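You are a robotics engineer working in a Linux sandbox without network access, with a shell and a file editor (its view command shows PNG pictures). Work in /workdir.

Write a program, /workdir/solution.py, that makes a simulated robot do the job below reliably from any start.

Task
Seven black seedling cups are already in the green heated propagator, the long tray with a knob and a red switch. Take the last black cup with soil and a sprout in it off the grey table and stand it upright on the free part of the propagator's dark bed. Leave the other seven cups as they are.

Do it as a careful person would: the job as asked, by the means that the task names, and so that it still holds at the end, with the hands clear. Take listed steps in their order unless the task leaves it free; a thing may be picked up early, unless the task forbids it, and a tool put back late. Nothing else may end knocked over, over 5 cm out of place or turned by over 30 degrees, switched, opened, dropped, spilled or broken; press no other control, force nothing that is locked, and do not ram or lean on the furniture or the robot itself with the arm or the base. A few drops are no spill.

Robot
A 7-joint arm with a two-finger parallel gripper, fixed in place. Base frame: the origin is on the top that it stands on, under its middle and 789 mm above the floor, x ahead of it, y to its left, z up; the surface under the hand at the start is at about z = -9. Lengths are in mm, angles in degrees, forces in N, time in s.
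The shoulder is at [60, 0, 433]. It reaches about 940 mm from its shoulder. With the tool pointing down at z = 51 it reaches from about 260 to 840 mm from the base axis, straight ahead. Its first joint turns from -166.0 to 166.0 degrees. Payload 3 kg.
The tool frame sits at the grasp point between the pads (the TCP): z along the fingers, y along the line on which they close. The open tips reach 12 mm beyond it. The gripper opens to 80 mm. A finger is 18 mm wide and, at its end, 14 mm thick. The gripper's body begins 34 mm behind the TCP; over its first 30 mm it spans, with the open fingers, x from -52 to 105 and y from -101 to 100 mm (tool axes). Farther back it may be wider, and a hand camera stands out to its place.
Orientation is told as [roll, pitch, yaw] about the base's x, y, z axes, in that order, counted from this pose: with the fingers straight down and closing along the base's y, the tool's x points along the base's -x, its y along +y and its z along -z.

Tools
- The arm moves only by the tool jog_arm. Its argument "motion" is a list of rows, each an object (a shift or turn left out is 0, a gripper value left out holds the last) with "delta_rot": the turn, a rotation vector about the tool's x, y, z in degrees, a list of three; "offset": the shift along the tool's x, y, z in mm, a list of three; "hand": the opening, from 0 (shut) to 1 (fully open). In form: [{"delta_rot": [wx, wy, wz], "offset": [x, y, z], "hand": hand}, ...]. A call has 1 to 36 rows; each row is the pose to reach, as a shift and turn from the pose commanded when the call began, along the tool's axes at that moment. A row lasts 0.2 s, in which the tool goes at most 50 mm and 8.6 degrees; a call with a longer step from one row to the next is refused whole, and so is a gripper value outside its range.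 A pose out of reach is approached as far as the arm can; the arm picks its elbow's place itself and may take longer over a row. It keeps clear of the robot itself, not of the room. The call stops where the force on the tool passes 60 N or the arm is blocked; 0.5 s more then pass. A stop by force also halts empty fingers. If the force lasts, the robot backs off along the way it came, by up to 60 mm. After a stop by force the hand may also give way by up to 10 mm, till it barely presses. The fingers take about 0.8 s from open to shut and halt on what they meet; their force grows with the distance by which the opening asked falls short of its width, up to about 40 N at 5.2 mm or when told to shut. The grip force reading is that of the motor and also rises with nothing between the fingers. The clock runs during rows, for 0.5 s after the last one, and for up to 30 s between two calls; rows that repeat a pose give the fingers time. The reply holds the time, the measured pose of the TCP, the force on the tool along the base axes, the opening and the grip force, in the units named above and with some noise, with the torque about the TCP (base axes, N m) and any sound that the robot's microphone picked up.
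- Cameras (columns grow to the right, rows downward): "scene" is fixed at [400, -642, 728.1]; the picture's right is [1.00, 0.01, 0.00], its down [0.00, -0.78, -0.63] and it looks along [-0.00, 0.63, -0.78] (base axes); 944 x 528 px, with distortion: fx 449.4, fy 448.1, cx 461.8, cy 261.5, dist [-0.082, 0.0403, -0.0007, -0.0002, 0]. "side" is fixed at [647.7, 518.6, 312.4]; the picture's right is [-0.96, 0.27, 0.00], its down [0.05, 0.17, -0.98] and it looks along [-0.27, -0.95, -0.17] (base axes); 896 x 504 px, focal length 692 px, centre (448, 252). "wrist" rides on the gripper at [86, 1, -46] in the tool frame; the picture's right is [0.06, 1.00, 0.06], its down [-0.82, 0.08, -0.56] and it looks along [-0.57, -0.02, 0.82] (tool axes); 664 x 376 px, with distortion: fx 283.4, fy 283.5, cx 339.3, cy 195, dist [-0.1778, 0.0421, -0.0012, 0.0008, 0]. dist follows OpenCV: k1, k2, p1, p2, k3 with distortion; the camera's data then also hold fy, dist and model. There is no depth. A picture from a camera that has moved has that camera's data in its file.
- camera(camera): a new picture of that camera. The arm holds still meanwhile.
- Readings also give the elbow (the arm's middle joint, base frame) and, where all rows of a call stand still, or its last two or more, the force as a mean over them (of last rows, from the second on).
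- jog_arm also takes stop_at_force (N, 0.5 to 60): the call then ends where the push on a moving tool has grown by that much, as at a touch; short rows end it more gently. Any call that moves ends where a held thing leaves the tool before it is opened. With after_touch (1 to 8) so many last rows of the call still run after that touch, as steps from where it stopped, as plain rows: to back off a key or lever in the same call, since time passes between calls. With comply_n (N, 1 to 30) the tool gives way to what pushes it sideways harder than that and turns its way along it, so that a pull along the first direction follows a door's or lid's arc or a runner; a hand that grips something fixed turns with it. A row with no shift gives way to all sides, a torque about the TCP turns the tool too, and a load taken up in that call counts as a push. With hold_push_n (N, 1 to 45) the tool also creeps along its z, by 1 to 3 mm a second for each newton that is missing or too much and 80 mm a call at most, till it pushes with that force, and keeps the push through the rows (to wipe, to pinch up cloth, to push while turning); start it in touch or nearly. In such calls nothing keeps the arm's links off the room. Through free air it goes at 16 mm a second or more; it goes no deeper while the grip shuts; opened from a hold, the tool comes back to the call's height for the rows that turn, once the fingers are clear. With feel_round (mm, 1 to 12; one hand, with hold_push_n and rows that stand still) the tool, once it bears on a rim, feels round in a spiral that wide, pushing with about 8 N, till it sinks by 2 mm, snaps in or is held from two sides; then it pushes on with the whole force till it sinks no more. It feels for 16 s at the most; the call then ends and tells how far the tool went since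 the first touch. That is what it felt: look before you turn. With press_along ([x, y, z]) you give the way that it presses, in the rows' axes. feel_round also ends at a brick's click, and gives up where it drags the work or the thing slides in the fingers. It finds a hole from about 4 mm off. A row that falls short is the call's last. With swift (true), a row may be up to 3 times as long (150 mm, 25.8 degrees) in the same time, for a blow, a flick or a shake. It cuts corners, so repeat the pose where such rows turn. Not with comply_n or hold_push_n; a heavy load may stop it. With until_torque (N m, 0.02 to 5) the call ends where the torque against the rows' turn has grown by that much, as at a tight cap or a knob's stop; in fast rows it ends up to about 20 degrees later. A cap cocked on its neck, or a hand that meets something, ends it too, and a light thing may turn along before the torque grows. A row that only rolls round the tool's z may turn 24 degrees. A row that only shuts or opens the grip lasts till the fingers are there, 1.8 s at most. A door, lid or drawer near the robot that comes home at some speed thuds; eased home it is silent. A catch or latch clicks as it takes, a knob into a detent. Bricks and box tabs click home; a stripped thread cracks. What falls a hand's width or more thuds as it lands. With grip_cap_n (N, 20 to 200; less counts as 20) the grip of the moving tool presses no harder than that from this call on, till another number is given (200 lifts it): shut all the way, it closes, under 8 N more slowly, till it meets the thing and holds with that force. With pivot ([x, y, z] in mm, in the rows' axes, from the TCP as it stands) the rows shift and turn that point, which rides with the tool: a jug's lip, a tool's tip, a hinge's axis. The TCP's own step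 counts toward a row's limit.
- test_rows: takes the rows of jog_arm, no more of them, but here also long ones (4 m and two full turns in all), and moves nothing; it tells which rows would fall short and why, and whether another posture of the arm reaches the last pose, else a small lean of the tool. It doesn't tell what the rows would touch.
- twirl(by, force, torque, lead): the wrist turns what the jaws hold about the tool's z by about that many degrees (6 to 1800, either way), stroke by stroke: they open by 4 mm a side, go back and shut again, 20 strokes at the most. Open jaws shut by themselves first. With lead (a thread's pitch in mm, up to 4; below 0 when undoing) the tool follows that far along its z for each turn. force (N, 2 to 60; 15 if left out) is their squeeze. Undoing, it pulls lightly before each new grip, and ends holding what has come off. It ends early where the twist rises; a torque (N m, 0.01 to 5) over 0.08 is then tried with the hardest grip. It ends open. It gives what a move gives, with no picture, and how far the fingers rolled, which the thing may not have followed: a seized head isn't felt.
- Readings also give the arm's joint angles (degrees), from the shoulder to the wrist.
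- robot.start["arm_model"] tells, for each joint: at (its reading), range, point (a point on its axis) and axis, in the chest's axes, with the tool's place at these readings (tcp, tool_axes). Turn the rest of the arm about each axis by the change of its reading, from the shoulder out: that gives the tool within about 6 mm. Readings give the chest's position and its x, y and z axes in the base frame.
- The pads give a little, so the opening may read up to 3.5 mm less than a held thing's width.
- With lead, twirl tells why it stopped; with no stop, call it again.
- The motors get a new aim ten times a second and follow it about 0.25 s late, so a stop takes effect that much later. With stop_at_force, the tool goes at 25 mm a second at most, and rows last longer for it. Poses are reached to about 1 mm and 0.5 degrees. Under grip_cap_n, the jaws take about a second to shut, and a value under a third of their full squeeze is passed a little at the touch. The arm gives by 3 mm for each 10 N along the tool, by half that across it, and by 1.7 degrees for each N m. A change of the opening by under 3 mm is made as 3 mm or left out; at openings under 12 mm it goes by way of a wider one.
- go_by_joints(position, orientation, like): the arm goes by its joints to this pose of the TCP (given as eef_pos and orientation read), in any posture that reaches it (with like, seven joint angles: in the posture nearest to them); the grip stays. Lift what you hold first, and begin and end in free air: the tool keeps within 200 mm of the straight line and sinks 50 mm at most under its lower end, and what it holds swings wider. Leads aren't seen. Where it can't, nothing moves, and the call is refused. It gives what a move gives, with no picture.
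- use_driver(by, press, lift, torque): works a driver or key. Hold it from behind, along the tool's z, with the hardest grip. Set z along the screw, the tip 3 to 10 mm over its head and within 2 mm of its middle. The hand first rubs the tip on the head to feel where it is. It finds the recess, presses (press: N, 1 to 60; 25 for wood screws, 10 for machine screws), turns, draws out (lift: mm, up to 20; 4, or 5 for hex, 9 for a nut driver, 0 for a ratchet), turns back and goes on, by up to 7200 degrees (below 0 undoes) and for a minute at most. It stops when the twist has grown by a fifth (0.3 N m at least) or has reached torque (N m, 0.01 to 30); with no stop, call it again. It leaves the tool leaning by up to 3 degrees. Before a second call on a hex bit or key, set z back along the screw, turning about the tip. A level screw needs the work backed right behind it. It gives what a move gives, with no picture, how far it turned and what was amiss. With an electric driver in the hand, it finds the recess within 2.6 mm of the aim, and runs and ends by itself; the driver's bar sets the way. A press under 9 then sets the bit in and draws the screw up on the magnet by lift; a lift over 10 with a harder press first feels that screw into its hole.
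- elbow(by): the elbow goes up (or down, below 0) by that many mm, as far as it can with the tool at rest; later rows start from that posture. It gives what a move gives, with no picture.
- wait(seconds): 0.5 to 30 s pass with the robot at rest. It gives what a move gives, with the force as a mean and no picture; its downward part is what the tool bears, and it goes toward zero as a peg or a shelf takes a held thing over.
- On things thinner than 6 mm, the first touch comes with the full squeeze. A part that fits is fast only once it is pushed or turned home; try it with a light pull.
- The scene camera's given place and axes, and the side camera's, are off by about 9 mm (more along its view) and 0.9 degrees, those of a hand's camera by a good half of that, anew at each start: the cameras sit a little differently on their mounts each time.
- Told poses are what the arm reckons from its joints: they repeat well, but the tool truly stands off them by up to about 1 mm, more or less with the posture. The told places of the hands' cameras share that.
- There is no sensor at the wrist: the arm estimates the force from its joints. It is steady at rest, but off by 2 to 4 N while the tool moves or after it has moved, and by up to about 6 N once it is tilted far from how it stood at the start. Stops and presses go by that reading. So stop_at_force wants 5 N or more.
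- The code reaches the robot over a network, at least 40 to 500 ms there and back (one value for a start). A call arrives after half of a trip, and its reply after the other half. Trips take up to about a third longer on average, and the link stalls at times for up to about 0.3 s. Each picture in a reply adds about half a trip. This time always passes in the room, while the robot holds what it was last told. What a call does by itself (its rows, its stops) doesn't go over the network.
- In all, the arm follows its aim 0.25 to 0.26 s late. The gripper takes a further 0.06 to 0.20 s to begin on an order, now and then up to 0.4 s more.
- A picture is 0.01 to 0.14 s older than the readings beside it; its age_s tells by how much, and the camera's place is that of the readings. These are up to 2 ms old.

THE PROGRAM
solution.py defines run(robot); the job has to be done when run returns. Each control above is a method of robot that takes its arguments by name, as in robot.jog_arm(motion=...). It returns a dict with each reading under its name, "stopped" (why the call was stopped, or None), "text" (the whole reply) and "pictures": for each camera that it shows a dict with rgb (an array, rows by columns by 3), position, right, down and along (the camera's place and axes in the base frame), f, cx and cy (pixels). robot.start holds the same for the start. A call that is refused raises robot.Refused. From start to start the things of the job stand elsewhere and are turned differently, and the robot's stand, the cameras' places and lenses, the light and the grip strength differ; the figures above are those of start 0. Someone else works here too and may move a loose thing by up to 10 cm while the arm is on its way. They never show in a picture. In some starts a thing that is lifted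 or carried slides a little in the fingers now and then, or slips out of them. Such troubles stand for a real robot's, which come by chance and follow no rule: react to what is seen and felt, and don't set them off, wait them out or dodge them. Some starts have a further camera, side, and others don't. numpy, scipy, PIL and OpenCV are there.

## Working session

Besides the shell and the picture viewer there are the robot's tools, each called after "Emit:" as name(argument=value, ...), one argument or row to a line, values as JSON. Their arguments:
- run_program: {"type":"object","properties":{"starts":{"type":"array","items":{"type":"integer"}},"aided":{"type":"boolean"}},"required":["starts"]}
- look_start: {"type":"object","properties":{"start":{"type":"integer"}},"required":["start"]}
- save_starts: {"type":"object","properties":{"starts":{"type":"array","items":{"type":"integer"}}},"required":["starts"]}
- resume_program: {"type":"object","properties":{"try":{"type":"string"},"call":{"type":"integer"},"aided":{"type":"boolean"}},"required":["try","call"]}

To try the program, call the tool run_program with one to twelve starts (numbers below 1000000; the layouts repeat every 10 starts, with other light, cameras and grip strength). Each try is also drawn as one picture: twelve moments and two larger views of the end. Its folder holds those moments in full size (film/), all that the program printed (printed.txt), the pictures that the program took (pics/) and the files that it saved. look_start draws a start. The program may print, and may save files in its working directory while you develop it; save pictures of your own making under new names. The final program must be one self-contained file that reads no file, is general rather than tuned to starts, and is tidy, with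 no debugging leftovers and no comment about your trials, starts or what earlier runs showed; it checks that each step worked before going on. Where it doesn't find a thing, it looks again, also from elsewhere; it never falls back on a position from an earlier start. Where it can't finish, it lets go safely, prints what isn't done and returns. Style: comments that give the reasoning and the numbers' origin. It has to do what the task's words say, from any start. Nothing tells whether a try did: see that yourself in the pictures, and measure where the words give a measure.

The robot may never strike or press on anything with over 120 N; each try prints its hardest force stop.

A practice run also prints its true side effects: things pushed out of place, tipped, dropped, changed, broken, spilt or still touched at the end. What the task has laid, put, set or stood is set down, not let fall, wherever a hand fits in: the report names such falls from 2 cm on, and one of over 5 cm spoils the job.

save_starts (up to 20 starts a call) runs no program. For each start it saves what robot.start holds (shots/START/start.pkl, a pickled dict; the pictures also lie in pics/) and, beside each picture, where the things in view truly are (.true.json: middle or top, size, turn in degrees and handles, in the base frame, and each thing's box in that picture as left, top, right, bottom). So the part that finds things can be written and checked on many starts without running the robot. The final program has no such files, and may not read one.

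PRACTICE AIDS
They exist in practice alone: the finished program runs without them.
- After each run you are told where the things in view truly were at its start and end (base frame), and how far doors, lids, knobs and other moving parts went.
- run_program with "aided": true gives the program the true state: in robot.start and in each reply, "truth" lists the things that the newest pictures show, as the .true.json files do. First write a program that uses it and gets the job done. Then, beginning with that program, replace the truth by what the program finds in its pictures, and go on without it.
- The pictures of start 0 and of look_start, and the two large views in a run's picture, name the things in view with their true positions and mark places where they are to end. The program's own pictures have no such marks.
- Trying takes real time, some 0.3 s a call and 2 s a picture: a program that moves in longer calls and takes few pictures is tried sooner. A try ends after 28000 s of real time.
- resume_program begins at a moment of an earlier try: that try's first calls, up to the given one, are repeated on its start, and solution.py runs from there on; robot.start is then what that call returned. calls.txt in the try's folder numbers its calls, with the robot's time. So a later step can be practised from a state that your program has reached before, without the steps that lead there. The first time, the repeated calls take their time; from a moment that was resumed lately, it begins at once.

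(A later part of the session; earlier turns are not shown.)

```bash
        return np.array(self.reading["eef_pos"], float)

    @property
    def axes(self):
        return Rotation.from_euler("xyz", self.reading["orientation"], degrees=True).as_matrix() @ TOOL_DOWN

    @property
    def pose(self):
        _, pitch, yaw = self.reading["orientation"]
        return Pose(self.point, (yaw - polar(self.point)[1] + 135) % 360 - 135, pitch)

    def rows(self, poses):
        point, axes = self.point, self.axes
        return [{"offset": ((p.point - point) @ axes).tolist(),
                 "delta_rot": Rotation.from_matrix(axes.T @ tool_axes(p)).as_rotvec(degrees=True).tolist()}
                for p in poses]

    def reaches(self, *goals):
        poses = [p for a, b in zip((self.pose,) + goals, goals) for p in path(a, b, 150, 40)]
        try:
            return "every row is in reach" in self.robot.test_rows(motion=self.rows(poses))["text"]
        except self.robot.Refused:
            return False

    def move(self, goal, step=35, **options):
        """Go to a pose at `step` mm a row; False if something stopped the move."""
        poses = path(self.pose, goal, step)
        for first in range(0, len(poses), 24):      # 24 rows turn by less than half a circle
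            self.reading = self.robot.jog_arm(motion=self.rows(poses[first:first + 24]), **options)
            if self.reading["stopped"]:
                return False
        return True

    def travel(self, goal):
        """Move the empty hand through free air: rise first, sink last."""
        here = self.pose
        legs = [goal]
        if apart(here.point, goal.point) > 250:
            height = max(here.point[2], goal.point[2])
            legs = [p._replace(point=at_z(p.point, height)) for p in (here, goal) if p.point[2] < height - 30] + legs
        for leg in legs:
            if not self.move(leg):
                raise Unfinished("the arm was stopped on its way: " + self.reading["stopped"])

    def rise(self, z, step=20):
        """Go straight up to this height, unless the hand is above it."""
        return self.point[2] > z - 1 or self.move(self.pose._replace(point=at_z(self.point, z)), step)

    def tidy_posture(self):
        """Bring the elbow back over the line to the hand, where all joints have room."""
        joints = self.reading["joint angles"]
        if abs(joints[2]) > 35 or abs(joints[4]) > 70:
            like = [float(polar(self.point)[1]), 20, 0, joints[3], 0, joints[5], -float(self.pose.turn)]
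            try:
                self.reading = self.robot.go_by_joints(position=self.reading["eef_pos"],
                                                       orientation=self.reading["orientation"], like=like)
            except self.robot.Refused:
                self.reading = self.robot.elbow(by=150)

    def set_opening(self, width):
        # The least cap on the force that there is spares the thin cup.
        row = {"hand": float(min(width / FULL_OPENING, 1))}
        self.reading = self.robot.jog_arm(motion=[row] * 3, grip_cap_n=20)

    def holding(self):
        """Fingers that bear on something about as wide as the cup."""
        return self.reading["grip_force"] > 2 and self.reading["grip_width"] > 40

    def aimed(self, target, distance, turn, lean):
        """The pose that has the target in the middle of the picture, at this distance."""
        axes = tool_axes(Pose(target, turn, lean))
        point = target - axes @ (self.eye + distance * self.gaze)
        return Pose(point, turn + polar(target)[1] - polar(point)[1], lean)

    def look(self):
        """A picture by the hand camera, with the fingers and what they hold masked."""
        view = View(self.robot.camera(camera="wrist")["pictures"]["wrist"])
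        # Seen against the tool's y-z plane, the fingers end at z = 19; 8 mm allow for the mount.
        on_plane = self.eye - self.sight * self.eye[0] / np.minimum(self.sight[..., :1], -1e-3)
        hidden = (on_plane[..., 2] < 27) & (np.abs(on_plane[..., 1]) > 0.45 * self.reading["grip_width"] - 8)
        if self.holding():      # a ball of 44 mm holds the cup even if it has slid
            middle = -8 * UP @ self.axes - self.eye
            hidden |= np.linalg.norm(np.cross(self.sight, middle), axis=2) < 44 * np.linalg.norm(self.sight, axis=2)
        view.usable = ~hidden
        return view


# ---------------------------------------------------------------- the job

class Job:
    def __init__(self, robot):
        self.robot, self.arm = robot, Arm(robot)
        self.table = TABLE_GUESS
        self.mount = np.zeros(6)    # the hand camera's error
        self.tray = None
        self.tray_view = None       # the last picture of the whole tray, as its camera told it
        self.others = None          # the cups that were in the tray, in its axes
        self.grasp = None           # the pose in which the cup was taken

    @property
    def carry_height(self):
        """The held cup's foot clears the tall things by 15 mm."""
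        return self.table + TALL + 15 + CUP_HEIGHT - GRIP_DEPTH

    def look(self):
        return self.arm.look().remounted(self.mount)

    def search(self, at_hand=()):
        """Yield lists of views: those at hand, the fixed cameras, then a sweep of the hand."""
        def fixed():
            return [View(self.robot.camera(camera=name)["pictures"][name])
                    for name in self.robot.start["pictures"] if name != "wrist"]

        yield list(at_hand)
        yield fixed()
        bearings = np.arange(-120, 121, 40) * (1 if polar(self.arm.point)[1] < 0 else -1)
        for lean, sweep in ((35, bearings), (5, bearings[::-1])):    # looking down, then outward
            for bearing in sweep:
                self.arm.travel(Pose(from_polar(430, bearing, LOOK_HEIGHT), 0, lean))
                self.arm.tidy_posture()
                yield [self.look()]
            yield fixed()       # the arm hides other things by now

    # -- the tray

    def look_at_tray(self, place):
        """Picture the whole tray, which is expected near this place; True if it is there."""
        for _ in range(3):
            # From 150 mm short of it, the upright hand's camera takes in its whole length.
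            radius, bearing = polar(place)
            self.arm.travel(Pose(from_polar(np.clip(radius - 150, 430, 700), bearing, LOOK_HEIGHT), 0,
                                 np.interp(radius, [330, 580], [40, 3])))
            self.arm.tidy_posture()
            told = self.arm.look()
            view = told.remounted(self.mount)
            tray = fit_tray(view, match_tray(view, place, self.table))
            if tray is None:
                return False
            if share_in_view(view, tray) > 0.9:
                self.tray, self.tray_view = tray, told
                return True
            place = tray.middle
        return False

    def find_tray(self):
        for views in self.search(map(View, self.robot.start["pictures"].values())):
            patches = [patch for view in views for patch in green_patches(view, self.table)]
            for _, place in sorted(patches, key=lambda patch: -patch[0])[:3]:
                if self.look_at_tray(place):
                    return
        raise Unfinished("the propagator wasn't found")

    def count_cups(self):
        """Note where the seven cups stand, looking again if they don't all show."""
        for shift in (60, -60, None):
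            tops = cups_on_bed(self.tray_view.remounted(self.mount), self.tray)
            if len(tops) == CUPS_IN_TRAY:
                self.others = self.tray.local(tops)
                return
            if shift:
                self.look_at_tray(self.tray.middle + shift * heading(self.tray.yaw + 90))
        raise Unfinished(f"{len(tops)} cups show in the propagator, not {CUPS_IN_TRAY}")

    def spot(self):
        return choose_spot(self.tray, self.tray.world(self.others, 0))

    # -- the cup

    def on_table(self, top):
        return self.tray.depth_in(TRAY_BODY, top) < -15

    def sight_cup(self, pose, near):
        """A picture from this pose, and the soil cup in it nearest to a place, if any."""
        self.arm.travel(pose)
        view = self.arm.look()
        # Someone may have moved it by 10 cm, and a fixed camera errs by up to 6 cm.
        tops = [top for _, top in soil_cups(view, self.table) if self.on_table(top) and apart(top, near) < 170]
        return view, min(tops, key=lambda top: apart(top, near), default=None)

    def viewpoints(self, top):
        """Two high poses side by side, then two low ones that face each other.

        Turning the hand between them is what parts the mount's error from the cup's place.
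        Where the cup is near the robot they stay farther out, so that the arm doesn't fold up.
        """
        across = heading(polar(top)[1] + 90)
        poses = [self.arm.aimed(top + side * across, 400, 0, np.interp(polar(top)[0], [300, 750], [48, 5]))
                 for side in (-80, 80)]
        poses += [self.arm.aimed(top, 210, turn, 5) for turn in (-75, 75)]
        for pose in poses:
            radius, bearing = polar(pose.point)
            yield pose._replace(point=from_polar(np.clip(radius, 350, 740), bearing,
                                                 max(pose.point[2], self.carry_height)))

    def measure_cup(self, top):
        """Triangulate the cup near a place: the cup and the tall things round it, or None."""
        for _ in range(3):      # anew, if it is moved in between
            views, tops = [], []
            for pose in self.viewpoints(top):
                view, seen = self.sight_cup(pose, top)
                if not views:
                    if seen is None:
                        return None
                    self.arm.tidy_posture()
                # The mount and the table's height explain up to 25 mm between two views.
                moved = seen is None or apart(seen, top) > (25 if views else 45)
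                top = top if seen is None else seen
                if moved:
                    break
                views.append(view)
                tops.append(seen)
            else:
                fit = triangulate(views, tops)
                if fit and abs(fit[0].top[2] - CUP_HEIGHT - TABLE_GUESS) < 25:
                    cup, self.mount = fit
                    self.table = cup.top[2] - cup.size * CUP_HEIGHT
                    return cup, tall_things([v.remounted(self.mount) for v in views[:2]], cup.top, self.table)
        return None

    def find_cup(self, near=None):
        found = near is not None and self.measure_cup(near)
        if found:
            return found
        for views in self.search():
            sightings = [s for view in views for s in soil_cups(view, self.table) if self.on_table(s[1])]
            tried = []
            for _, top in sorted(sightings, key=lambda sighting: -sighting[0]):
                if 200 < polar(top)[0] < 800 and all(apart(top, other) > 80 for other in tried):
                    tried.append(top)
                    found = self.measure_cup(top)
                    if found:
                        return found
        raise Unfinished("no upright cup with soil was found on the table")

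    def choose_grasp(self, cup, things, spot):
        """The turn of the hand that keeps it clear of the things and gets it to the spot."""
        things = np.concatenate([things, box_points(*STAND_PLATE)[:, :2]])
        grasps = [Pose(cup.top - GRIP_DEPTH * UP, turn, spot.lean) for turn in range(-90, 196, 15)]
        grasps.sort(key=lambda g: crowding(g, things, self.table) + abs(g.turn) / 30)
        for grasp in grasps:
            if self.arm.reaches(self.above(grasp), grasp, self.above(grasp), self.above(spot), spot):
                return grasp
        raise Unfinished("the arm can't reach both the cup and the bed")

    def above(self, pose):
        return pose._replace(point=at_z(pose.point, self.carry_height))

    def take(self, cup, grasp):
        """Grip the cup; False, with the open hand raised again, if it wasn't where expected."""
        arm = self.arm
        arm.travel(self.above(grasp))
        # A last look from 55 mm over the grasp, where most of the rim still shows.
        cup = (arm.move(grasp._replace(point=grasp.point + 55 * UP), 5, stop_at_force=10)
               and centred_cup(self.look(), cup))
        if cup:
            grasp = grasp._replace(point=cup.top - GRIP_DEPTH * UP)
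        if cup and arm.move(grasp, 4, stop_at_force=8):
            width = 2 * CUP_RADIUS * cup.size
            arm.set_opening(width + 4)      # so that the jaws meet the cup slowly
            arm.set_opening(width - SQUEEZE)
            if arm.reading["grip_force"] < 6:
                arm.set_opening(width - SQUEEZE - 3)    # the jaws' least step
            if arm.holding() and abs(arm.reading["grip_width"] - width) < 8:
                self.grasp = arm.pose
                return True
            arm.set_opening(FULL_OPENING)
        arm.rise(self.carry_height)
        return False

    def set_down(self, pose):
        """Lower the cup till it bears, and let go; False if it is lost or held up on the way."""
        arm = self.arm
        # The cup can hang up to 18 mm lower than it was gripped before it leaves the pads.
        if not arm.move(pose._replace(point=pose.point + 22 * UP), 5, stop_at_force=10):
            return False
        touched = np.inf
        for _ in range(4):
            # 4 mm past the measured height is more than that can be off.
            free = arm.move(pose._replace(point=pose.point - 4 * UP), 1.2, stop_at_force=TOUCH_FORCE)
            if not arm.holding():
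                return False
            # An early touch is believed when it comes twice at the same height.
            if free or arm.point[2] < pose.point[2] + 2.5 or arm.point[2] > touched - 1.5:
                arm.set_opening(arm.reading["grip_width"] + 15)
                return True
            touched = arm.point[2]
        return False

    def deliver(self):
        """Carry the cup to the bed and stand it there; False if it slips out before that."""
        arm = self.arm
        for _ in range(4):
            spot = self.spot()._replace(lean=self.grasp.lean)
            if not (arm.rise(self.carry_height) and arm.holding() and arm.move(self.above(spot))):
                break
            tray = fit_tray(self.look(), self.tray, scale=False)
            print("over", tray and np.round(np.array(tray) - self.tray, 1))
            if tray is None:
                raise Unfinished("the propagator isn't where it was")
            self.tray = tray
            spot = self.spot()._replace(lean=self.grasp.lean)
            if self.set_down(spot):
                return True
            if not arm.holding():
                break
        if arm.holding():
            raise Unfinished("something is in the way to the bed")
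        print("LOST", arm.reading["text"])
        return False

    def stands_on_bed(self):
        """Whether an eighth cup shows its round of soil on the bed, beside the seven."""
        if not self.look_at_tray(self.tray.middle):
            self.find_tray()
        tops = cups_on_bed(self.tray_view.remounted(self.mount), self.tray)
        new = [top for top in tops if apart(self.tray.local(top), self.others).min() > CUP_RADIUS]
        print("end", len(tops), np.round(new))
        return len(new) == 1

    def do(self):
        arm = self.arm
        if arm.reading["grip_width"] < FULL_OPENING - 3:
            arm.set_opening(FULL_OPENING)
        self.find_tray()
        self.count_cups()
        near = None
        for _ in range(6):
            cup, things = self.find_cup(near)
            # The tray's picture tells more now that the mount and the table are known.
            self.tray = fit_tray(self.tray_view.remounted(self.mount), self.tray._replace(table=self.table))
            self.count_cups()
            grasp = self.choose_grasp(cup, things, self.spot())
            print("cup", np.round(cup.top, 1), round(cup.size, 3), "tray", np.round(self.tray, 2), grasp.turn, len(things))
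            near = cup.top
            if not self.take(cup, grasp):
                print("take failed", arm.reading["stopped"])
                continue
            print(arm.reading["grip_width"], arm.reading["grip_force"], np.round(arm.reading["joint angles"]))
            placed = self.deliver()
            near = at_z(arm.point, cup.top[2])
            arm.rise(self.carry_height, 12)
            arm.set_opening(FULL_OPENING)
            if placed:
                arm.rise(220)
                if self.stands_on_bed():
                    return
        raise Unfinished("the cup couldn't be brought to the bed")

    def let_go(self):
        """Put a held cup back where it was taken, and lift the hand clear."""
        arm = self.arm
        if arm.holding() and self.grasp:
            arm.rise(self.carry_height)
            if arm.move(self.above(self.grasp)):
                self.set_down(self.grasp)
        arm.set_opening(FULL_OPENING)
        arm.rise(self.carry_height)


def run(robot):
    job = Job(robot)
    try:
        job.do()
        print("The cup stands on the propagator's bed.")
    except (Unfinished, robot.Refused) as trouble:
        print(f"Not done: the cup isn't known to stand on the propagator's bed, as {trouble}.")
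        job.let_go()
E
cat > t4.py <<'E'
from solution import *;from info import *;import time
np.set_printoptions(precision=2,suppress=True,linewidth=200)
for i in range(60):
    s=load(i);T=truth(i);b=T['propagator bed'];t=Tray(*b['top'][:2],b['yaw'],1,b['top'][2]-22)
    V={k:View(p) for k,p in s['pictures'].items()}
    P=sorted([(a,apart(p,t.middle),k) for k,v in V.items() for a,p in green_patches(v,-5)],reverse=True)
    if not P or P[0][1]>130 or any(p[1]>250 for p in P): print(i,[(round(a),round(d),k) for a,d,k in P])
    C=sorted([(round(m,2),round(apart(p,T['dark sprout seedling cup']['centre'])),k) for k,v in V.items() if k!='wrist' for m,p in soil_cups(v,-5) if t.depth_in(TRAY_BODY,p)<-15],reverse=True)
    if not C or C[0][1]>45: print('cup',i,C)
for i in [0,1,2,3,4,15,16,17,8,9,10,11]:
    L=pickle.load(open(f'runs/006_start{i}/log.pkl','rb'));T=truth(i);c=T['dark sprout seedling cup'];true=np.r_[c['centre'][:2],c['foot_top_z'][1]]
    b=T['propagator bed'];t=Tray(*b['top'][:2],b['yaw']%360,1,b['top'][2]-22)
    V=[View(L[k]) for k in ['survey','v1','v2','v0']];F=[min(soil_cups(v,-5),key=lambda f:apart(f[1],true))[1] for v in V]
    cup,m=triangulate(V,F);table=cup.top[2]-29*cup.size
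    v=View(L['tray']).remounted(m);t0=time.time();f=fit_tray(v,match_tray(v,t.middle+[100,50,0],table));t0=time.time()-t0
    tops=cups_on_bed(v,f);sp=choose_spot(f,tops)
    print(i,round(cup.size,3),np.array(f)-t,round(t0,1),round(share_in_view(v,f),2),len(tops),t.local(sp.point),sp.turn,round(sp.lean),round(polar(sp.point)[0]),room_on_bed(f,tops,sp.point,polar(sp.point)[1]+sp.turn).round(1))
E
python3 t4.py
```

```text
cup 10 []
cup 21 []
0 0.961 [-0.75  2.59 -0.   -0.02  1.55] 0.4 1.0 7 [ 83.47 -12.33] 15 20 573 23.2
1 0.987 [ 1.13 -0.03  0.   -0.   -0.26] 0.6 1.0 7 [ 87.9 -15.1] -15 20 542 20.1
2 0.985 [ 0.25 -1.44 -0.96 -0.01  0.01] 0.4 1.0 7 [ 83.72 -10.18] 180 23 802 23.4
3 0.961 [ 0.18 -1.73 -0.67 -0.02  1.08] 0.5 1.0 7 [ 85.12 -11.46] 180 28 842 20.8
4 0.986 [-0.16  1.05 -0.22 -0.01  0.71] 0.4 1.0 7 [ 80.38 -10.35] 0 20 411 23.0
15 0.976 [ 0.43 -0.76 -0.49 -0.01  1.75] 0.4 1.0 7 [ 86.96 -11.75] 180 28 845 20.3
16 0.969 [ 0.47 -2.41 -0.94 -0.02  1.53] 0.6 1.0 7 [85.75 -9.17] 180 28 843 21.6
17 0.97 [ 0.99 -1.93 -0.28 -0.01  0.2 ] 0.5 1.0 7 [ 86.77 -15.66] -15 20 487 18.0
8 0.994 [-0.75  1.51  0.55 -0.   -0.46] 0.6 1.0 7 [85.34 -8.77] 180 22 790 22.8
9 0.996 [0.96 2.17 0.23 0.   0.05] 0.7 1.0 7 [ 84.14 -10.51] 180 27 825 23.2
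10 0.98 [ 1.24  1.68 -0.19 -0.01  0.16] 0.6 1.0 7 [ 76.34 -15.94] 0 20 578 22.3
11 0.965 [-1.35  1.88 -0.04 -0.02  1.48] 0.4 1.0 7 [ 87.85 -12.28] -15 20 541 18.9
```

```bash
cd /workdir && wc solution.py && cat solution.py
```

```text
  849  5074 41073 solution.py
"""Stand the last seedling cup on the free part of the propagator's bed.

The fixed cameras only say where to look; all measures come from the hand camera.
1. Find the green tray and fit its outline.
2. Find the black cup that holds soil, and triangulate it from several sides. That also
   gives the table's height and the error of the hand camera's mount.
3. Find the cups in the tray and choose the roomiest free spot within reach.
4. Take the cup lightly across its rim. The hand leans about the line on which the fingers
   close, as the bed may lie beyond the reach of an upright hand; it keeps that lean and
   turns only about the vertical while it carries, so the cup stays level.
5. Set the cup down by touch, let go, and see that it stands there.

Lengths are in mm, angles in degrees, forces in N.
"""
import copy
from collections import namedtuple

import cv2
import numpy as np
from scipy import ndimage
from scipy.optimize import least_squares
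from scipy.spatial import cKDTree
from scipy.spatial.transform import Rotation

UP = np.array([0.0, 0.0, 1.0])

# The robot, from its description and from side views of it.
SHOULDER = np.array([60.0, 0.0, 0.0])       # foot of the first joint's axis
TOOL_DOWN = np.diag([-1.0, 1.0, -1.0])      # the tool's axes at orientation 0, 0, 0
FULL_OPENING = 80.0
HAND_BOXES = [((-22, -101, -105), (22, 101, -34)),    # body, in tool axes
              ((-52, -20, -92), (-22, 20, -54)),      # box on its back
              ((72, -18, -78), (108, 18, -40))]       # camera
STAND_PLATE = ((-210, -150, 100), (150, 220, 100))    # the plate under the arm, in base axes
INNER_RADIUS = 330.0    # paths keep this far from the shoulder's axis, clear of that plate

# Nominal shapes. Their places, heights and scales are measured anew in each run.
TABLE_GUESS = -5.0      # the robot stands on the table, give or take a centimetre
CUP_RADIUS, CUP_HEIGHT = 31.0, 29.0
CUP_RINGS = np.array([[29.8, 0.0], [30.5, -1.0], [20.0, -29.0]])    # outline: radius, z from top
BED_HEIGHT, RIM_HEIGHT = 22.0, 48.0         # over the table
# Tray axes: origin in the bed's middle, x towards the controls. Boxes are x0, x1, half width.
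TRAY_BODY, TRAY_MOUTH, TRAY_BED = (-160, 240, 108), (-147, 147, 95), (-140, 140, 90)
TRAY_KNOB, KNOB_RADIUS = np.array([200.0, -12.0]), 18.0    # the highest part of the tray
CUPS_IN_TRAY = 7
TALL = 105.0            # jars, beakers and pots on the table are up to 10 cm high
LOOK_HEIGHT = 330.0     # the fingers pass over the fan (29 cm), the tallest thing there

# (red - blue) / (red + green + blue): black plastic is under 0.05, soil 0.10 to 0.19,
# and brown paper over 0.24.
SOIL_BROWN = (0.06, 0.22)

GRIP_DEPTH = 6.0        # TCP under the rim: the rim lies on the pads, the hand clears the tray
SQUEEZE = 6.0           # asking this much under the cup's width gives 10 to 15 N
TOUCH_FORCE = 6.0       # just over the error of the force reading on a moving arm

# A pose of the hand. At turn 0 its camera is on the shoulder's side, at 180 on the far side;
# lean raises the camera's side. Joint 7 allows turns from about -110 to 200.
Pose = namedtuple("Pose", "point turn lean")
Cup = namedtuple("Cup", "top size")


class Unfinished(Exception):
    """The job can't be brought to its end; the text says why."""


# ---------------------------------------------------------------- geometry

def heading(degrees):
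    a = np.radians(degrees)
    return np.stack([np.cos(a), np.sin(a), np.zeros_like(a)], -1)


def polar(point):
    """Radius and bearing of a point about the shoulder's axis."""
    x, y = (point - SHOULDER)[..., :2].T
    return np.hypot(x, y), np.degrees(np.arctan2(y, x))


def from_polar(radius, bearing, z):
    return SHOULDER + radius * heading(bearing) + z * UP


def at_z(point, z):
    return np.array([point[0], point[1], z])


def apart(a, b):
    """Level distance."""
    return np.linalg.norm(np.asarray(a)[..., :2] - np.asarray(b)[..., :2], axis=-1)


def square(half, step):
    """A level grid about the origin: rows go along y, columns along x."""
    x, y = np.meshgrid(*[np.arange(-half, half + step / 2, step)] * 2)
    return np.stack([x, y, np.zeros_like(x)], -1)


def box_points(low, high):
    """Points that fill a box, 10 mm apart at most."""
    spans = [np.linspace(a, b, int(np.ceil((b - a) / 10)) + 1) for a, b in zip(low, high)]
    return np.stack(np.meshgrid(*spans), -1).reshape(-1, 3)


def tool_axes(pose):
    angles = [0, pose.lean, polar(pose.point)[1] + pose.turn]
    return Rotation.from_euler("xyz", angles, degrees=True).as_matrix() @ TOOL_DOWN


def path(start, goal, step, turn_step=7.0):
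    """Evenly spaced poses on the straight line, bent out where it passes near the robot."""
    (r0, bearing0), (r1, bearing1) = polar(start.point), polar(goal.point)
    corners = [start.point, goal.point]
    if abs(bearing1 - bearing0) > 120:      # a line this wide might pass behind the robot
        corners.insert(1, from_polar(INNER_RADIUS, (bearing0 + bearing1) / 2,
                                     (start.point[2] + goal.point[2]) / 2))
    line = np.concatenate([np.linspace(a, b, 100) for a, b in zip(corners, corners[1:])])
    radius, bearing = polar(line)
    line += np.maximum(min(INNER_RADIUS, r0, r1) - radius, 0)[:, None] * heading(bearing)
    gone = np.r_[0, np.cumsum(np.linalg.norm(np.diff(line, axis=0), axis=1) + 1e-9)]
    count = int(np.ceil(gone[-1] / step))
    while True:
        poses = [Pose(np.array([np.interp(t * gone[-1], gone, c) for c in line.T]),
                      start.turn + t * (goal.turn - start.turn),
                      start.lean + t * (goal.lean - start.lean))
                 for t in np.linspace(0, 1, count + 1)]
        turns = Rotation.from_matrix([tool_axes(p) for p in poses])
        if np.degrees((turns[:-1].inv() * turns[1:]).magnitude().max()) <= turn_step:
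            return poses[1:]
        count += 1


# ---------------------------------------------------------------- pictures

class View:
    """A picture with its colour cast removed, and the camera that took it."""

    def __init__(self, picture):
        rgb = picture["rgb"].astype(np.float32)
        level = rgb.mean(2)
        # The brighter half of any picture here is mostly grey: table, walls and robot.
        lit = (level > np.percentile(level, 55)) & (rgb.max(2) < 250)
        if lit.sum() > 1000:
            rgb /= np.median(rgb[lit] / level[lit, None], axis=0)
        self.grey = rgb.mean(2)
        r, g, b = cv2.split(cv2.GaussianBlur(rgb, (0, 0), 1.2))
        total = r + g + b + 12      # the offset keeps the grain of black parts from counting
        self.brown = (r - b) / total
        # The tray's green leans to blue, unlike leaves and peas: its green exceeds its red
        # by 0.10 to 0.15 of the total, that of the grey bed by 0.02.
        self.green = np.clip(((g - r) / total - 0.035) / 0.05, 0, 1) * (g > b) * (self.brown < 0.01)
        self.usable = np.ones(level.shape, bool)    # False where the hand is in the way
        self.position = np.array(picture["position"], float)
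        self.axes = np.array([picture[k] for k in ("right", "down", "along")], float)
        self.focal = np.array([picture["f"], picture.get("fy", picture["f"])])
        self.centre = np.array([picture["cx"], picture["cy"]])
        self.dist = np.array(picture.get("dist", np.zeros(5)), float)

    def remounted(self, mount):
        """This view with its camera shifted by mount[:3] and turned by mount[3:], in its axes."""
        view = copy.copy(self)
        view.position = self.position + mount[:3] @ self.axes
        view.axes = Rotation.from_rotvec(mount[3:], degrees=True).as_matrix() @ self.axes
        return view

    def pixels(self):
        return np.dstack(np.indices(self.grey.shape)[::-1])

    def project(self, points):
        q = (np.asarray(points, float) - self.position) @ self.axes.T
        depth = np.maximum(q[..., 2], 1e-3)
        x, y = q[..., 0] / depth, q[..., 1] / depth
        k1, k2, p1, p2, k3 = self.dist
        r2 = x * x + y * y
        radial = 1 + r2 * (k1 + r2 * (k2 + r2 * k3))
        bent = np.stack([x * radial + 2 * p1 * x * y + p2 * (r2 + 2 * x * x),
                         y * radial + 2 * p2 * x * y + p1 * (r2 + 2 * y * y)], -1)
        # The lens model doesn't hold far outside the picture.
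        return np.where(r2[..., None] < 4, bent * self.focal + self.centre, -1e4)

    def rays(self, pixels):
        bent = (np.asarray(pixels, float) - self.centre) / self.focal
        flat = cv2.undistortPointsIter(bent.reshape(-1, 1, 2), np.eye(3), self.dist, None, None,
                                       (cv2.TERM_CRITERIA_COUNT, 20, 0))
        return flat.reshape(bent.shape) @ self.axes[:2] + self.axes[2]

    def at_height(self, rays, z):
        """Where rays from the camera meet the level z; rising rays end far away."""
        return self.position + rays * (z - self.position[2]) / np.minimum(rays[..., 2:], -1e-3)

    def sample(self, image, pixels):
        """Values of one of this view's images; NaN where the view shows nothing."""
        image = np.where(self.usable, image, np.nan).astype(np.float32)
        return ndimage.map_coordinates(image, [pixels[..., 1], pixels[..., 0]], order=1, cval=np.nan)

    def at(self, image, points):
        return self.sample(image, self.project(points))


# ---------------------------------------------------------------- the cup on the table

def cup_outline(view, top):
    ring = heading(np.arange(0, 360, 6))
    points = np.concatenate([top + radius * ring + z * UP for radius, z in CUP_RINGS])
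    return cv2.convexHull(view.project(points).astype(np.float32))[:, 0]


def holds_soil(view, top):
    brown = view.at(view.brown, top - 3 * UP + square(13, 1))
    return np.isfinite(brown).mean() > 0.3 and SOIL_BROWN[0] < np.nanmean(brown) < SOIL_BROWN[1]


def soil_cups(view, table):
    """Dark blobs with a standing cup's outline and soil in them: (match, top), best first."""
    found = []
    smooth = cv2.GaussianBlur(view.grey, (0, 0), 1.0)
    for level in np.geomspace(14, 120, 14):     # one of these parts the cup from its shadow
        dark = ((smooth < level) & view.usable).astype(np.uint8)
        for contour in cv2.findContours(dark, cv2.RETR_LIST, cv2.CHAIN_APPROX_SIMPLE)[0]:
            area = -cv2.contourArea(contour, oriented=True)     # below 0 for a hole
            if area < 80:
                continue
            hull = cv2.convexHull(contour).astype(np.float32)
            m = cv2.moments(hull)
            ray = view.rays(np.array([m["m10"], m["m01"]]) / m["m00"])
            # The cup flares, so its outline's middle lies at about 0.7 of its height.
            top = view.at_height(ray, table + 0.7 * CUP_HEIGHT) + 0.3 * CUP_HEIGHT * UP
            outline = cup_outline(view, top)
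            if len(outline) < 3 or polar(top)[0] > 950:
                continue
            shared = cv2.intersectConvexConvex(hull, outline)[0]
            match = shared / (m["m00"] + cv2.contourArea(outline) - shared) * area / m["m00"]
            if match > 0.65:
                found.append((match, top))
    cups = []
    for match, top in sorted(found, key=lambda f: -f[0]):
        if all(apart(top, other) > CUP_RADIUS for _, other in cups):
            cups.append((match, top))
    return [(match, top) for match, top in cups if holds_soil(view, top)]


def cup_edge(view, top):
    """Pixels on the cup's edge, sought within 4 mm of its expected outline."""
    outline = cup_outline(view, top).astype(float)
    tangent = np.roll(outline, -1, 0) - np.roll(outline, 1, 0)
    normal = tangent[:, ::-1] * [1, -1] / np.linalg.norm(tangent, axis=1, keepdims=True)
    normal *= np.sign(np.sum(normal * (outline - outline.mean(0))))
    span = 2 + 4 * view.focal[0] / np.linalg.norm(top - view.position)
    steps = np.arange(-span, span, 0.25)
    pixels = outline[:, None] + steps[:, None] * normal[:, None]
    profiles = view.sample(cv2.GaussianBlur(view.grey, (0, 0), 0.7), pixels)
    whole = np.isfinite(profiles).all(1)
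    rise = ndimage.gaussian_filter1d(profiles[whole], 2, axis=1, order=1, mode="nearest")
    rise -= np.maximum(np.median(rise, axis=1, keepdims=True), 0)   # a shadow's soft slope
    # The rim glints, so the edge is the outermost sharp rise, not always the strongest.
    peaks = ((rise == ndimage.maximum_filter1d(rise, 5, axis=1))
             & (rise > 0.4 * rise.max(1, keepdims=True)))
    return pixels[whole][np.arange(whole.sum()), (peaks * np.arange(len(steps))).argmax(1)]


def edge_misses(view, edge, cup):
    """By how much the ray of each edge pixel passes outside the cup."""
    rays = view.rays(edge)
    rings = cup.size * np.concatenate([CUP_RINGS[:1], np.linspace(*CUP_RINGS[1:], 12)])
    return np.min([apart(view.at_height(rays, cup.top[2] + z), cup.top) - radius
                   for radius, z in rings], axis=0)


def triangulate(views, tops):
    """The cup and the camera's mount error that explain all views; None if they disagree."""
    edges = [cup_edge(view, top) for view, top in zip(views, tops)]
    if min(map(len, edges)) < 25:
        return None
    spread = np.array([3, 3, 4, 0.35, 0.35, 0.35])      # the mount's stated error, per axis

    def misses(x):
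        return [edge_misses(v.remounted(x[4:]), e, Cup(x[:3], x[3])) for v, e in zip(views, edges)]

    # The pull of the mount towards its told place weighs as much as 20 edge points.
    x = least_squares(lambda x: np.concatenate(misses(x) + [0.3 * x[4:] / spread] * 20),
                      np.r_[np.mean(tops, 0), 1, np.zeros(6)],
                      loss="soft_l1", f_scale=0.4, x_scale="jac").x
    worst = max(np.median(np.abs(m)) for m in misses(x))
    if worst > 1.0 or abs(x[3] - 1) > 0.12 or np.abs(x[4:] / spread).max() > 5:
        return None
    return Cup(x[:3], x[3]), x[4:]


def centred_cup(view, cup):
    """The cup's place trimmed in a close view; None if it doesn't stand there any more."""
    edge = cup_edge(view, cup.top)
    if len(edge) < 20 or not holds_soil(view, cup.top):
        return None
    fit = least_squares(lambda d: edge_misses(view, edge, Cup(cup.top + np.r_[d, 0], cup.size)),
                        np.zeros(2), loss="soft_l1", f_scale=0.4)
    if np.median(np.abs(fit.fun)) > 1.0 or np.hypot(*fit.x) > 3:
        return None
    return Cup(cup.top + np.r_[fit.x, 0], cup.size)


def tall_things(views, top, table):
    """Places (x, y) round the cup where something stands that the hand's body could meet.

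    Two views, laid flat on the table, agree on all that lies flat and differ on all that
    stands up. A point in the air is taken where both see it against such a difference.
    """
    half, step = 360, 2
    grid = at_z(top, table) + square(half, step)
    flats = [np.log(v.at(cv2.GaussianBlur(v.grey, (0, 0), 1.0), grid) + 15) for v in views]
    seen = np.isfinite(flats[0] + flats[1])
    a, b = (np.where(seen, flat, 0) for flat in flats)
< truncated lines 314-537 >
...elf.pose.turn)]
            try:
                self.reading = self.robot.go_by_joints(position=self.reading["eef_pos"],
                                                       orientation=self.reading["orientation"], like=like)
            except self.robot.Refused:
                self.reading = self.robot.elbow(by=150)

    def set_opening(self, width):
        # The least cap on the force that there is spares the thin cup.
        row = {"hand": float(min(width / FULL_OPENING, 1))}
        self.reading = self.robot.jog_arm(motion=[row] * 3, grip_cap_n=20)

    def holding(self):
        """Fingers that bear on something about as wide as the cup."""
        return self.reading["grip_force"] > 2 and self.reading["grip_width"] > 40

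    def aimed(self, target, distance, turn, lean):
        """The pose that has the target in the middle of the picture, at this distance."""
        axes = tool_axes(Pose(target, turn, lean))
        point = target - axes @ (self.eye + distance * self.gaze)
        return Pose(point, turn + polar(target)[1] - polar(point)[1], lean)

    def look(self):
        """A picture by the hand camera, with the fingers and what they hold masked."""
        view = View(self.robot.camera(camera="wrist")["pictures"]["wrist"])
        # Seen against the tool's y-z plane, the fingers end at z = 19; 8 mm allow for the mount.
        on_plane = self.eye - self.sight * self.eye[0] / np.minimum(self.sight[..., :1], -1e-3)
        hidden = (on_plane[..., 2] < 27) & (np.abs(on_plane[..., 1]) > 0.45 * self.reading["grip_width"] - 8)
        if self.holding():      # a ball of 44 mm holds the cup even if it has slid
            middle = -8 * UP @ self.axes - self.eye
            hidden |= np.linalg.norm(np.cross(self.sight, middle), axis=2) < 44 * np.linalg.norm(self.sight, axis=2)
        view.usable = ~hidden
        return view


# ---------------------------------------------------------------- the job

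class Job:
    def __init__(self, robot):
        self.robot, self.arm = robot, Arm(robot)
        self.table = TABLE_GUESS
        self.mount = np.zeros(6)    # the hand camera's error
        self.tray = None
        self.tray_view = None       # the last picture of the whole tray, as its camera told it
        self.others = None          # the cups that were in the tray, in its axes
        self.grasp = None           # the pose in which the cup was taken

    @property
    def carry_height(self):
        """The held cup's foot clears the tall things by 15 mm."""
        return self.table + TALL + 15 + CUP_HEIGHT - GRIP_DEPTH

    def look(self):
        return self.arm.look().remounted(self.mount)

    def search(self, at_hand=()):
        """Yield lists of views: those at hand, the fixed cameras, then a sweep of the hand."""
        def fixed():
            return [View(self.robot.camera(camera=name)["pictures"][name])
                    for name in self.robot.start["pictures"] if name != "wrist"]

        yield list(at_hand)
        yield fixed()
        bearings = np.arange(-120, 121, 40) * (1 if polar(self.arm.point)[1] < 0 else -1)
        for lean, sweep in ((35, bearings), (5, bearings[::-1])):    # looking down, then outward
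            for bearing in sweep:
                self.arm.travel(Pose(from_polar(430, bearing, LOOK_HEIGHT), 0, lean))
                self.arm.tidy_posture()
                yield [self.look()]
            yield fixed()       # the arm hides other things by now

    # -- the tray

    def look_at_tray(self, place):
        """Picture the whole tray, which is expected near this place; True if it is there."""
        for _ in range(3):
            # From 150 mm short of it, the upright hand's camera takes in its whole length.
            radius, bearing = polar(place)
            self.arm.travel(Pose(from_polar(np.clip(radius - 150, 430, 700), bearing, LOOK_HEIGHT), 0,
                                 np.interp(radius, [330, 580], [40, 3])))
            self.arm.tidy_posture()
            told = self.arm.look()
            view = told.remounted(self.mount)
            tray = fit_tray(view, match_tray(view, place, self.table))
            if tray is None:
                return False
            if share_in_view(view, tray) > 0.9:
                self.tray, self.tray_view = tray, told
                return True
            place = tray.middle
        return False

    def find_tray(self):
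        for views in self.search(map(View, self.robot.start["pictures"].values())):
            patches = [patch for view in views for patch in green_patches(view, self.table)]
            for _, place in sorted(patches, key=lambda patch: -patch[0])[:3]:
                if self.look_at_tray(place):
                    return
        raise Unfinished("the propagator wasn't found")

    def count_cups(self):
        """Note where the seven cups stand, looking again if they don't all show."""
        for shift in (60, -60, None):
            tops = cups_on_bed(self.tray_view.remounted(self.mount), self.tray)
            if len(tops) == CUPS_IN_TRAY:
                self.others = self.tray.local(tops)
                return
            if shift:
                self.look_at_tray(self.tray.middle + shift * heading(self.tray.yaw + 90))
        raise Unfinished(f"{len(tops)} cups show in the propagator, not {CUPS_IN_TRAY}")

    def spot(self):
        return choose_spot(self.tray, self.tray.world(self.others, 0))

    # -- the cup

    def on_table(self, top):
        return self.tray.depth_in(TRAY_BODY, top) < -15

    def sight_cup(self, pose, near):
        """A picture from this pose, and the soil cup in it nearest to a place, if any."""
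        self.arm.travel(pose)
        view = self.arm.look()
        # Someone may have moved it by 10 cm, and a fixed camera errs by up to 6 cm.
        tops = [top for _, top in soil_cups(view, self.table) if self.on_table(top) and apart(top, near) < 170]
        return view, min(tops, key=lambda top: apart(top, near), default=None)

    def viewpoints(self, top):
        """Two high poses side by side, then two low ones that face each other.

        Turning the hand between them is what parts the mount's error from the cup's place.
        Where the cup is near the robot they stay farther out, so that the arm doesn't fold up.
        """
        across = heading(polar(top)[1] + 90)
        poses = [self.arm.aimed(top + side * across, 400, 0, np.interp(polar(top)[0], [300, 750], [48, 5]))
                 for side in (-80, 80)]
        poses += [self.arm.aimed(top, 210, turn, 5) for turn in (-75, 75)]
        for pose in poses:
            radius, bearing = polar(pose.point)
            yield pose._replace(point=from_polar(np.clip(radius, 350, 740), bearing,
                                                 max(pose.point[2], self.carry_height)))

    def measure_cup(self, top):
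        """Triangulate the cup near a place: the cup and the tall things round it, or None."""
        for _ in range(3):      # anew, if it is moved in between
            views, tops = [], []
            for pose in self.viewpoints(top):
                view, seen = self.sight_cup(pose, top)
                if not views:
                    if seen is None:
                        return None
                    self.arm.tidy_posture()
                # The mount and the table's height explain up to 25 mm between two views.
                moved = seen is None or apart(seen, top) > (25 if views else 45)
                top = top if seen is None else seen
                if moved:
                    break
                views.append(view)
                tops.append(seen)
            else:
                fit = triangulate(views, tops)
                if fit and abs(fit[0].top[2] - CUP_HEIGHT - TABLE_GUESS) < 25:
                    cup, self.mount = fit
                    self.table = cup.top[2] - cup.size * CUP_HEIGHT
                    return cup, tall_things([v.remounted(self.mount) for v in views[:2]], cup.top, self.table)
        return None

    def find_cup(self, near=None):
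        found = near is not None and self.measure_cup(near)
        if found:
            return found
        for views in self.search():
            sightings = [s for view in views for s in soil_cups(view, self.table) if self.on_table(s[1])]
            tried = []
            for _, top in sorted(sightings, key=lambda sighting: -sighting[0]):
                if 200 < polar(top)[0] < 800 and all(apart(top, other) > 80 for other in tried):
                    tried.append(top)
                    found = self.measure_cup(top)
                    if found:
                        return found
        raise Unfinished("no upright cup with soil was found on the table")

    def choose_grasp(self, cup, things, spot):
        """The turn of the hand that keeps it clear of the things and gets it to the spot."""
        things = np.concatenate([things, box_points(*STAND_PLATE)[:, :2]])
        grasps = [Pose(cup.top - GRIP_DEPTH * UP, turn, spot.lean) for turn in range(-90, 196, 15)]
        grasps.sort(key=lambda g: crowding(g, things, self.table) + abs(g.turn) / 30)
        for grasp in grasps:
            if self.arm.reaches(self.above(grasp), grasp, self.above(grasp), self.above(spot), spot):
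                return grasp
        raise Unfinished("the arm can't reach both the cup and the bed")

    def above(self, pose):
        return pose._replace(point=at_z(pose.point, self.carry_height))

    def take(self, cup, grasp):
        """Grip the cup; False, with the open hand raised again, if it wasn't where expected."""
        arm = self.arm
        arm.travel(self.above(grasp))
        # A last look from 55 mm over the grasp, where most of the rim still shows.
        cup = (arm.move(grasp._replace(point=grasp.point + 55 * UP), 5, stop_at_force=10)
               and centred_cup(self.look(), cup))
        if cup:
            grasp = grasp._replace(point=cup.top - GRIP_DEPTH * UP)
        if cup and arm.move(grasp, 4, stop_at_force=8):
            width = 2 * CUP_RADIUS * cup.size
            arm.set_opening(width + 4)      # so that the jaws meet the cup slowly
            arm.set_opening(width - SQUEEZE)
            if arm.reading["grip_force"] < 6:
                arm.set_opening(width - SQUEEZE - 3)    # the jaws' least step
            if arm.holding() and abs(arm.reading["grip_width"] - width) < 8:
                self.grasp = arm.pose
                return True
            arm.set_opening(FULL_OPENING)
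        arm.rise(self.carry_height)
        return False

    def set_down(self, pose):
        """Lower the cup till it bears, and let go; False if it is lost or held up on the way."""
        arm = self.arm
        # The cup can hang up to 18 mm lower than it was gripped before it leaves the pads.
        if not arm.move(pose._replace(point=pose.point + 22 * UP), 5, stop_at_force=10):
            return False
        touched = np.inf
        for _ in range(4):
            # 4 mm past the measured height is more than that can be off.
            free = arm.move(pose._replace(point=pose.point - 4 * UP), 1.2, stop_at_force=TOUCH_FORCE)
            if not arm.holding():
                return False
            # An early touch is believed when it comes twice at the same height.
            if free or arm.point[2] < pose.point[2] + 2.5 or arm.point[2] > touched - 1.5:
                arm.set_opening(arm.reading["grip_width"] + 15)
                return True
            touched = arm.point[2]
        return False

    def deliver(self):
        """Carry the cup to the bed and stand it there; False if it slips out before that."""
        arm = self.arm
        for _ in range(4):
            spot = self.spot()._replace(lean=self.grasp.lean)
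            if not (arm.rise(self.carry_height) and arm.holding() and arm.move(self.above(spot))):
                break
            tray = fit_tray(self.look(), self.tray, scale=False)
            print("over", tray and np.round(np.array(tray) - self.tray, 1))
            if tray is None:
                raise Unfinished("the propagator isn't where it was")
            self.tray = tray
            spot = self.spot()._replace(lean=self.grasp.lean)
            if self.set_down(spot):
                return True
            if not arm.holding():
                break
        if arm.holding():
            raise Unfinished("something is in the way to the bed")
        print("LOST", arm.reading["text"])
        return False

    def stands_on_bed(self):
        """Whether an eighth cup shows its round of soil on the bed, beside the seven."""
        if not self.look_at_tray(self.tray.middle):
            self.find_tray()
        tops = cups_on_bed(self.tray_view.remounted(self.mount), self.tray)
        new = [top for top in tops if apart(self.tray.local(top), self.others).min() > CUP_RADIUS]
        print("end", len(tops), np.round(new))
        return len(new) == 1

    def do(self):
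        arm = self.arm
        if arm.reading["grip_width"] < FULL_OPENING - 3:
            arm.set_opening(FULL_OPENING)
        self.find_tray()
        self.count_cups()
        near = None
        for _ in range(6):
            cup, things = self.find_cup(near)
            # The tray's picture tells more now that the mount and the table are known.
            self.tray = fit_tray(self.tray_view.remounted(self.mount), self.tray._replace(table=self.table))
            self.count_cups()
            grasp = self.choose_grasp(cup, things, self.spot())
            print("cup", np.round(cup.top, 1), round(cup.size, 3), "tray", np.round(self.tray, 2), grasp.turn, len(things))
            near = cup.top
            if not self.take(cup, grasp):
                print("take failed", arm.reading["stopped"])
                continue
            print(arm.reading["grip_width"], arm.reading["grip_force"], np.round(arm.reading["joint angles"]))
            placed = self.deliver()
            near = at_z(arm.point, cup.top[2])
            arm.rise(self.carry_height, 12)
            arm.set_opening(FULL_OPENING)
            if placed:
                arm.rise(220)
                if self.stands_on_bed():
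                    return
        raise Unfinished("the cup couldn't be brought to the bed")

    def let_go(self):
        """Put a held cup back where it was taken, and lift the hand clear."""
        arm = self.arm
        if arm.holding() and self.grasp:
            arm.rise(self.carry_height)
            if arm.move(self.above(self.grasp)):
                self.set_down(self.grasp)
        arm.set_opening(FULL_OPENING)
        arm.rise(self.carry_height)


def run(robot):
    job = Job(robot)
    try:
        job.do()
        print("The cup stands on the propagator's bed.")
    except (Unfinished, robot.Refused) as trouble:
        print(f"Not done: the cup isn't known to stand on the propagator's bed, as {trouble}.")
        job.let_go()
```

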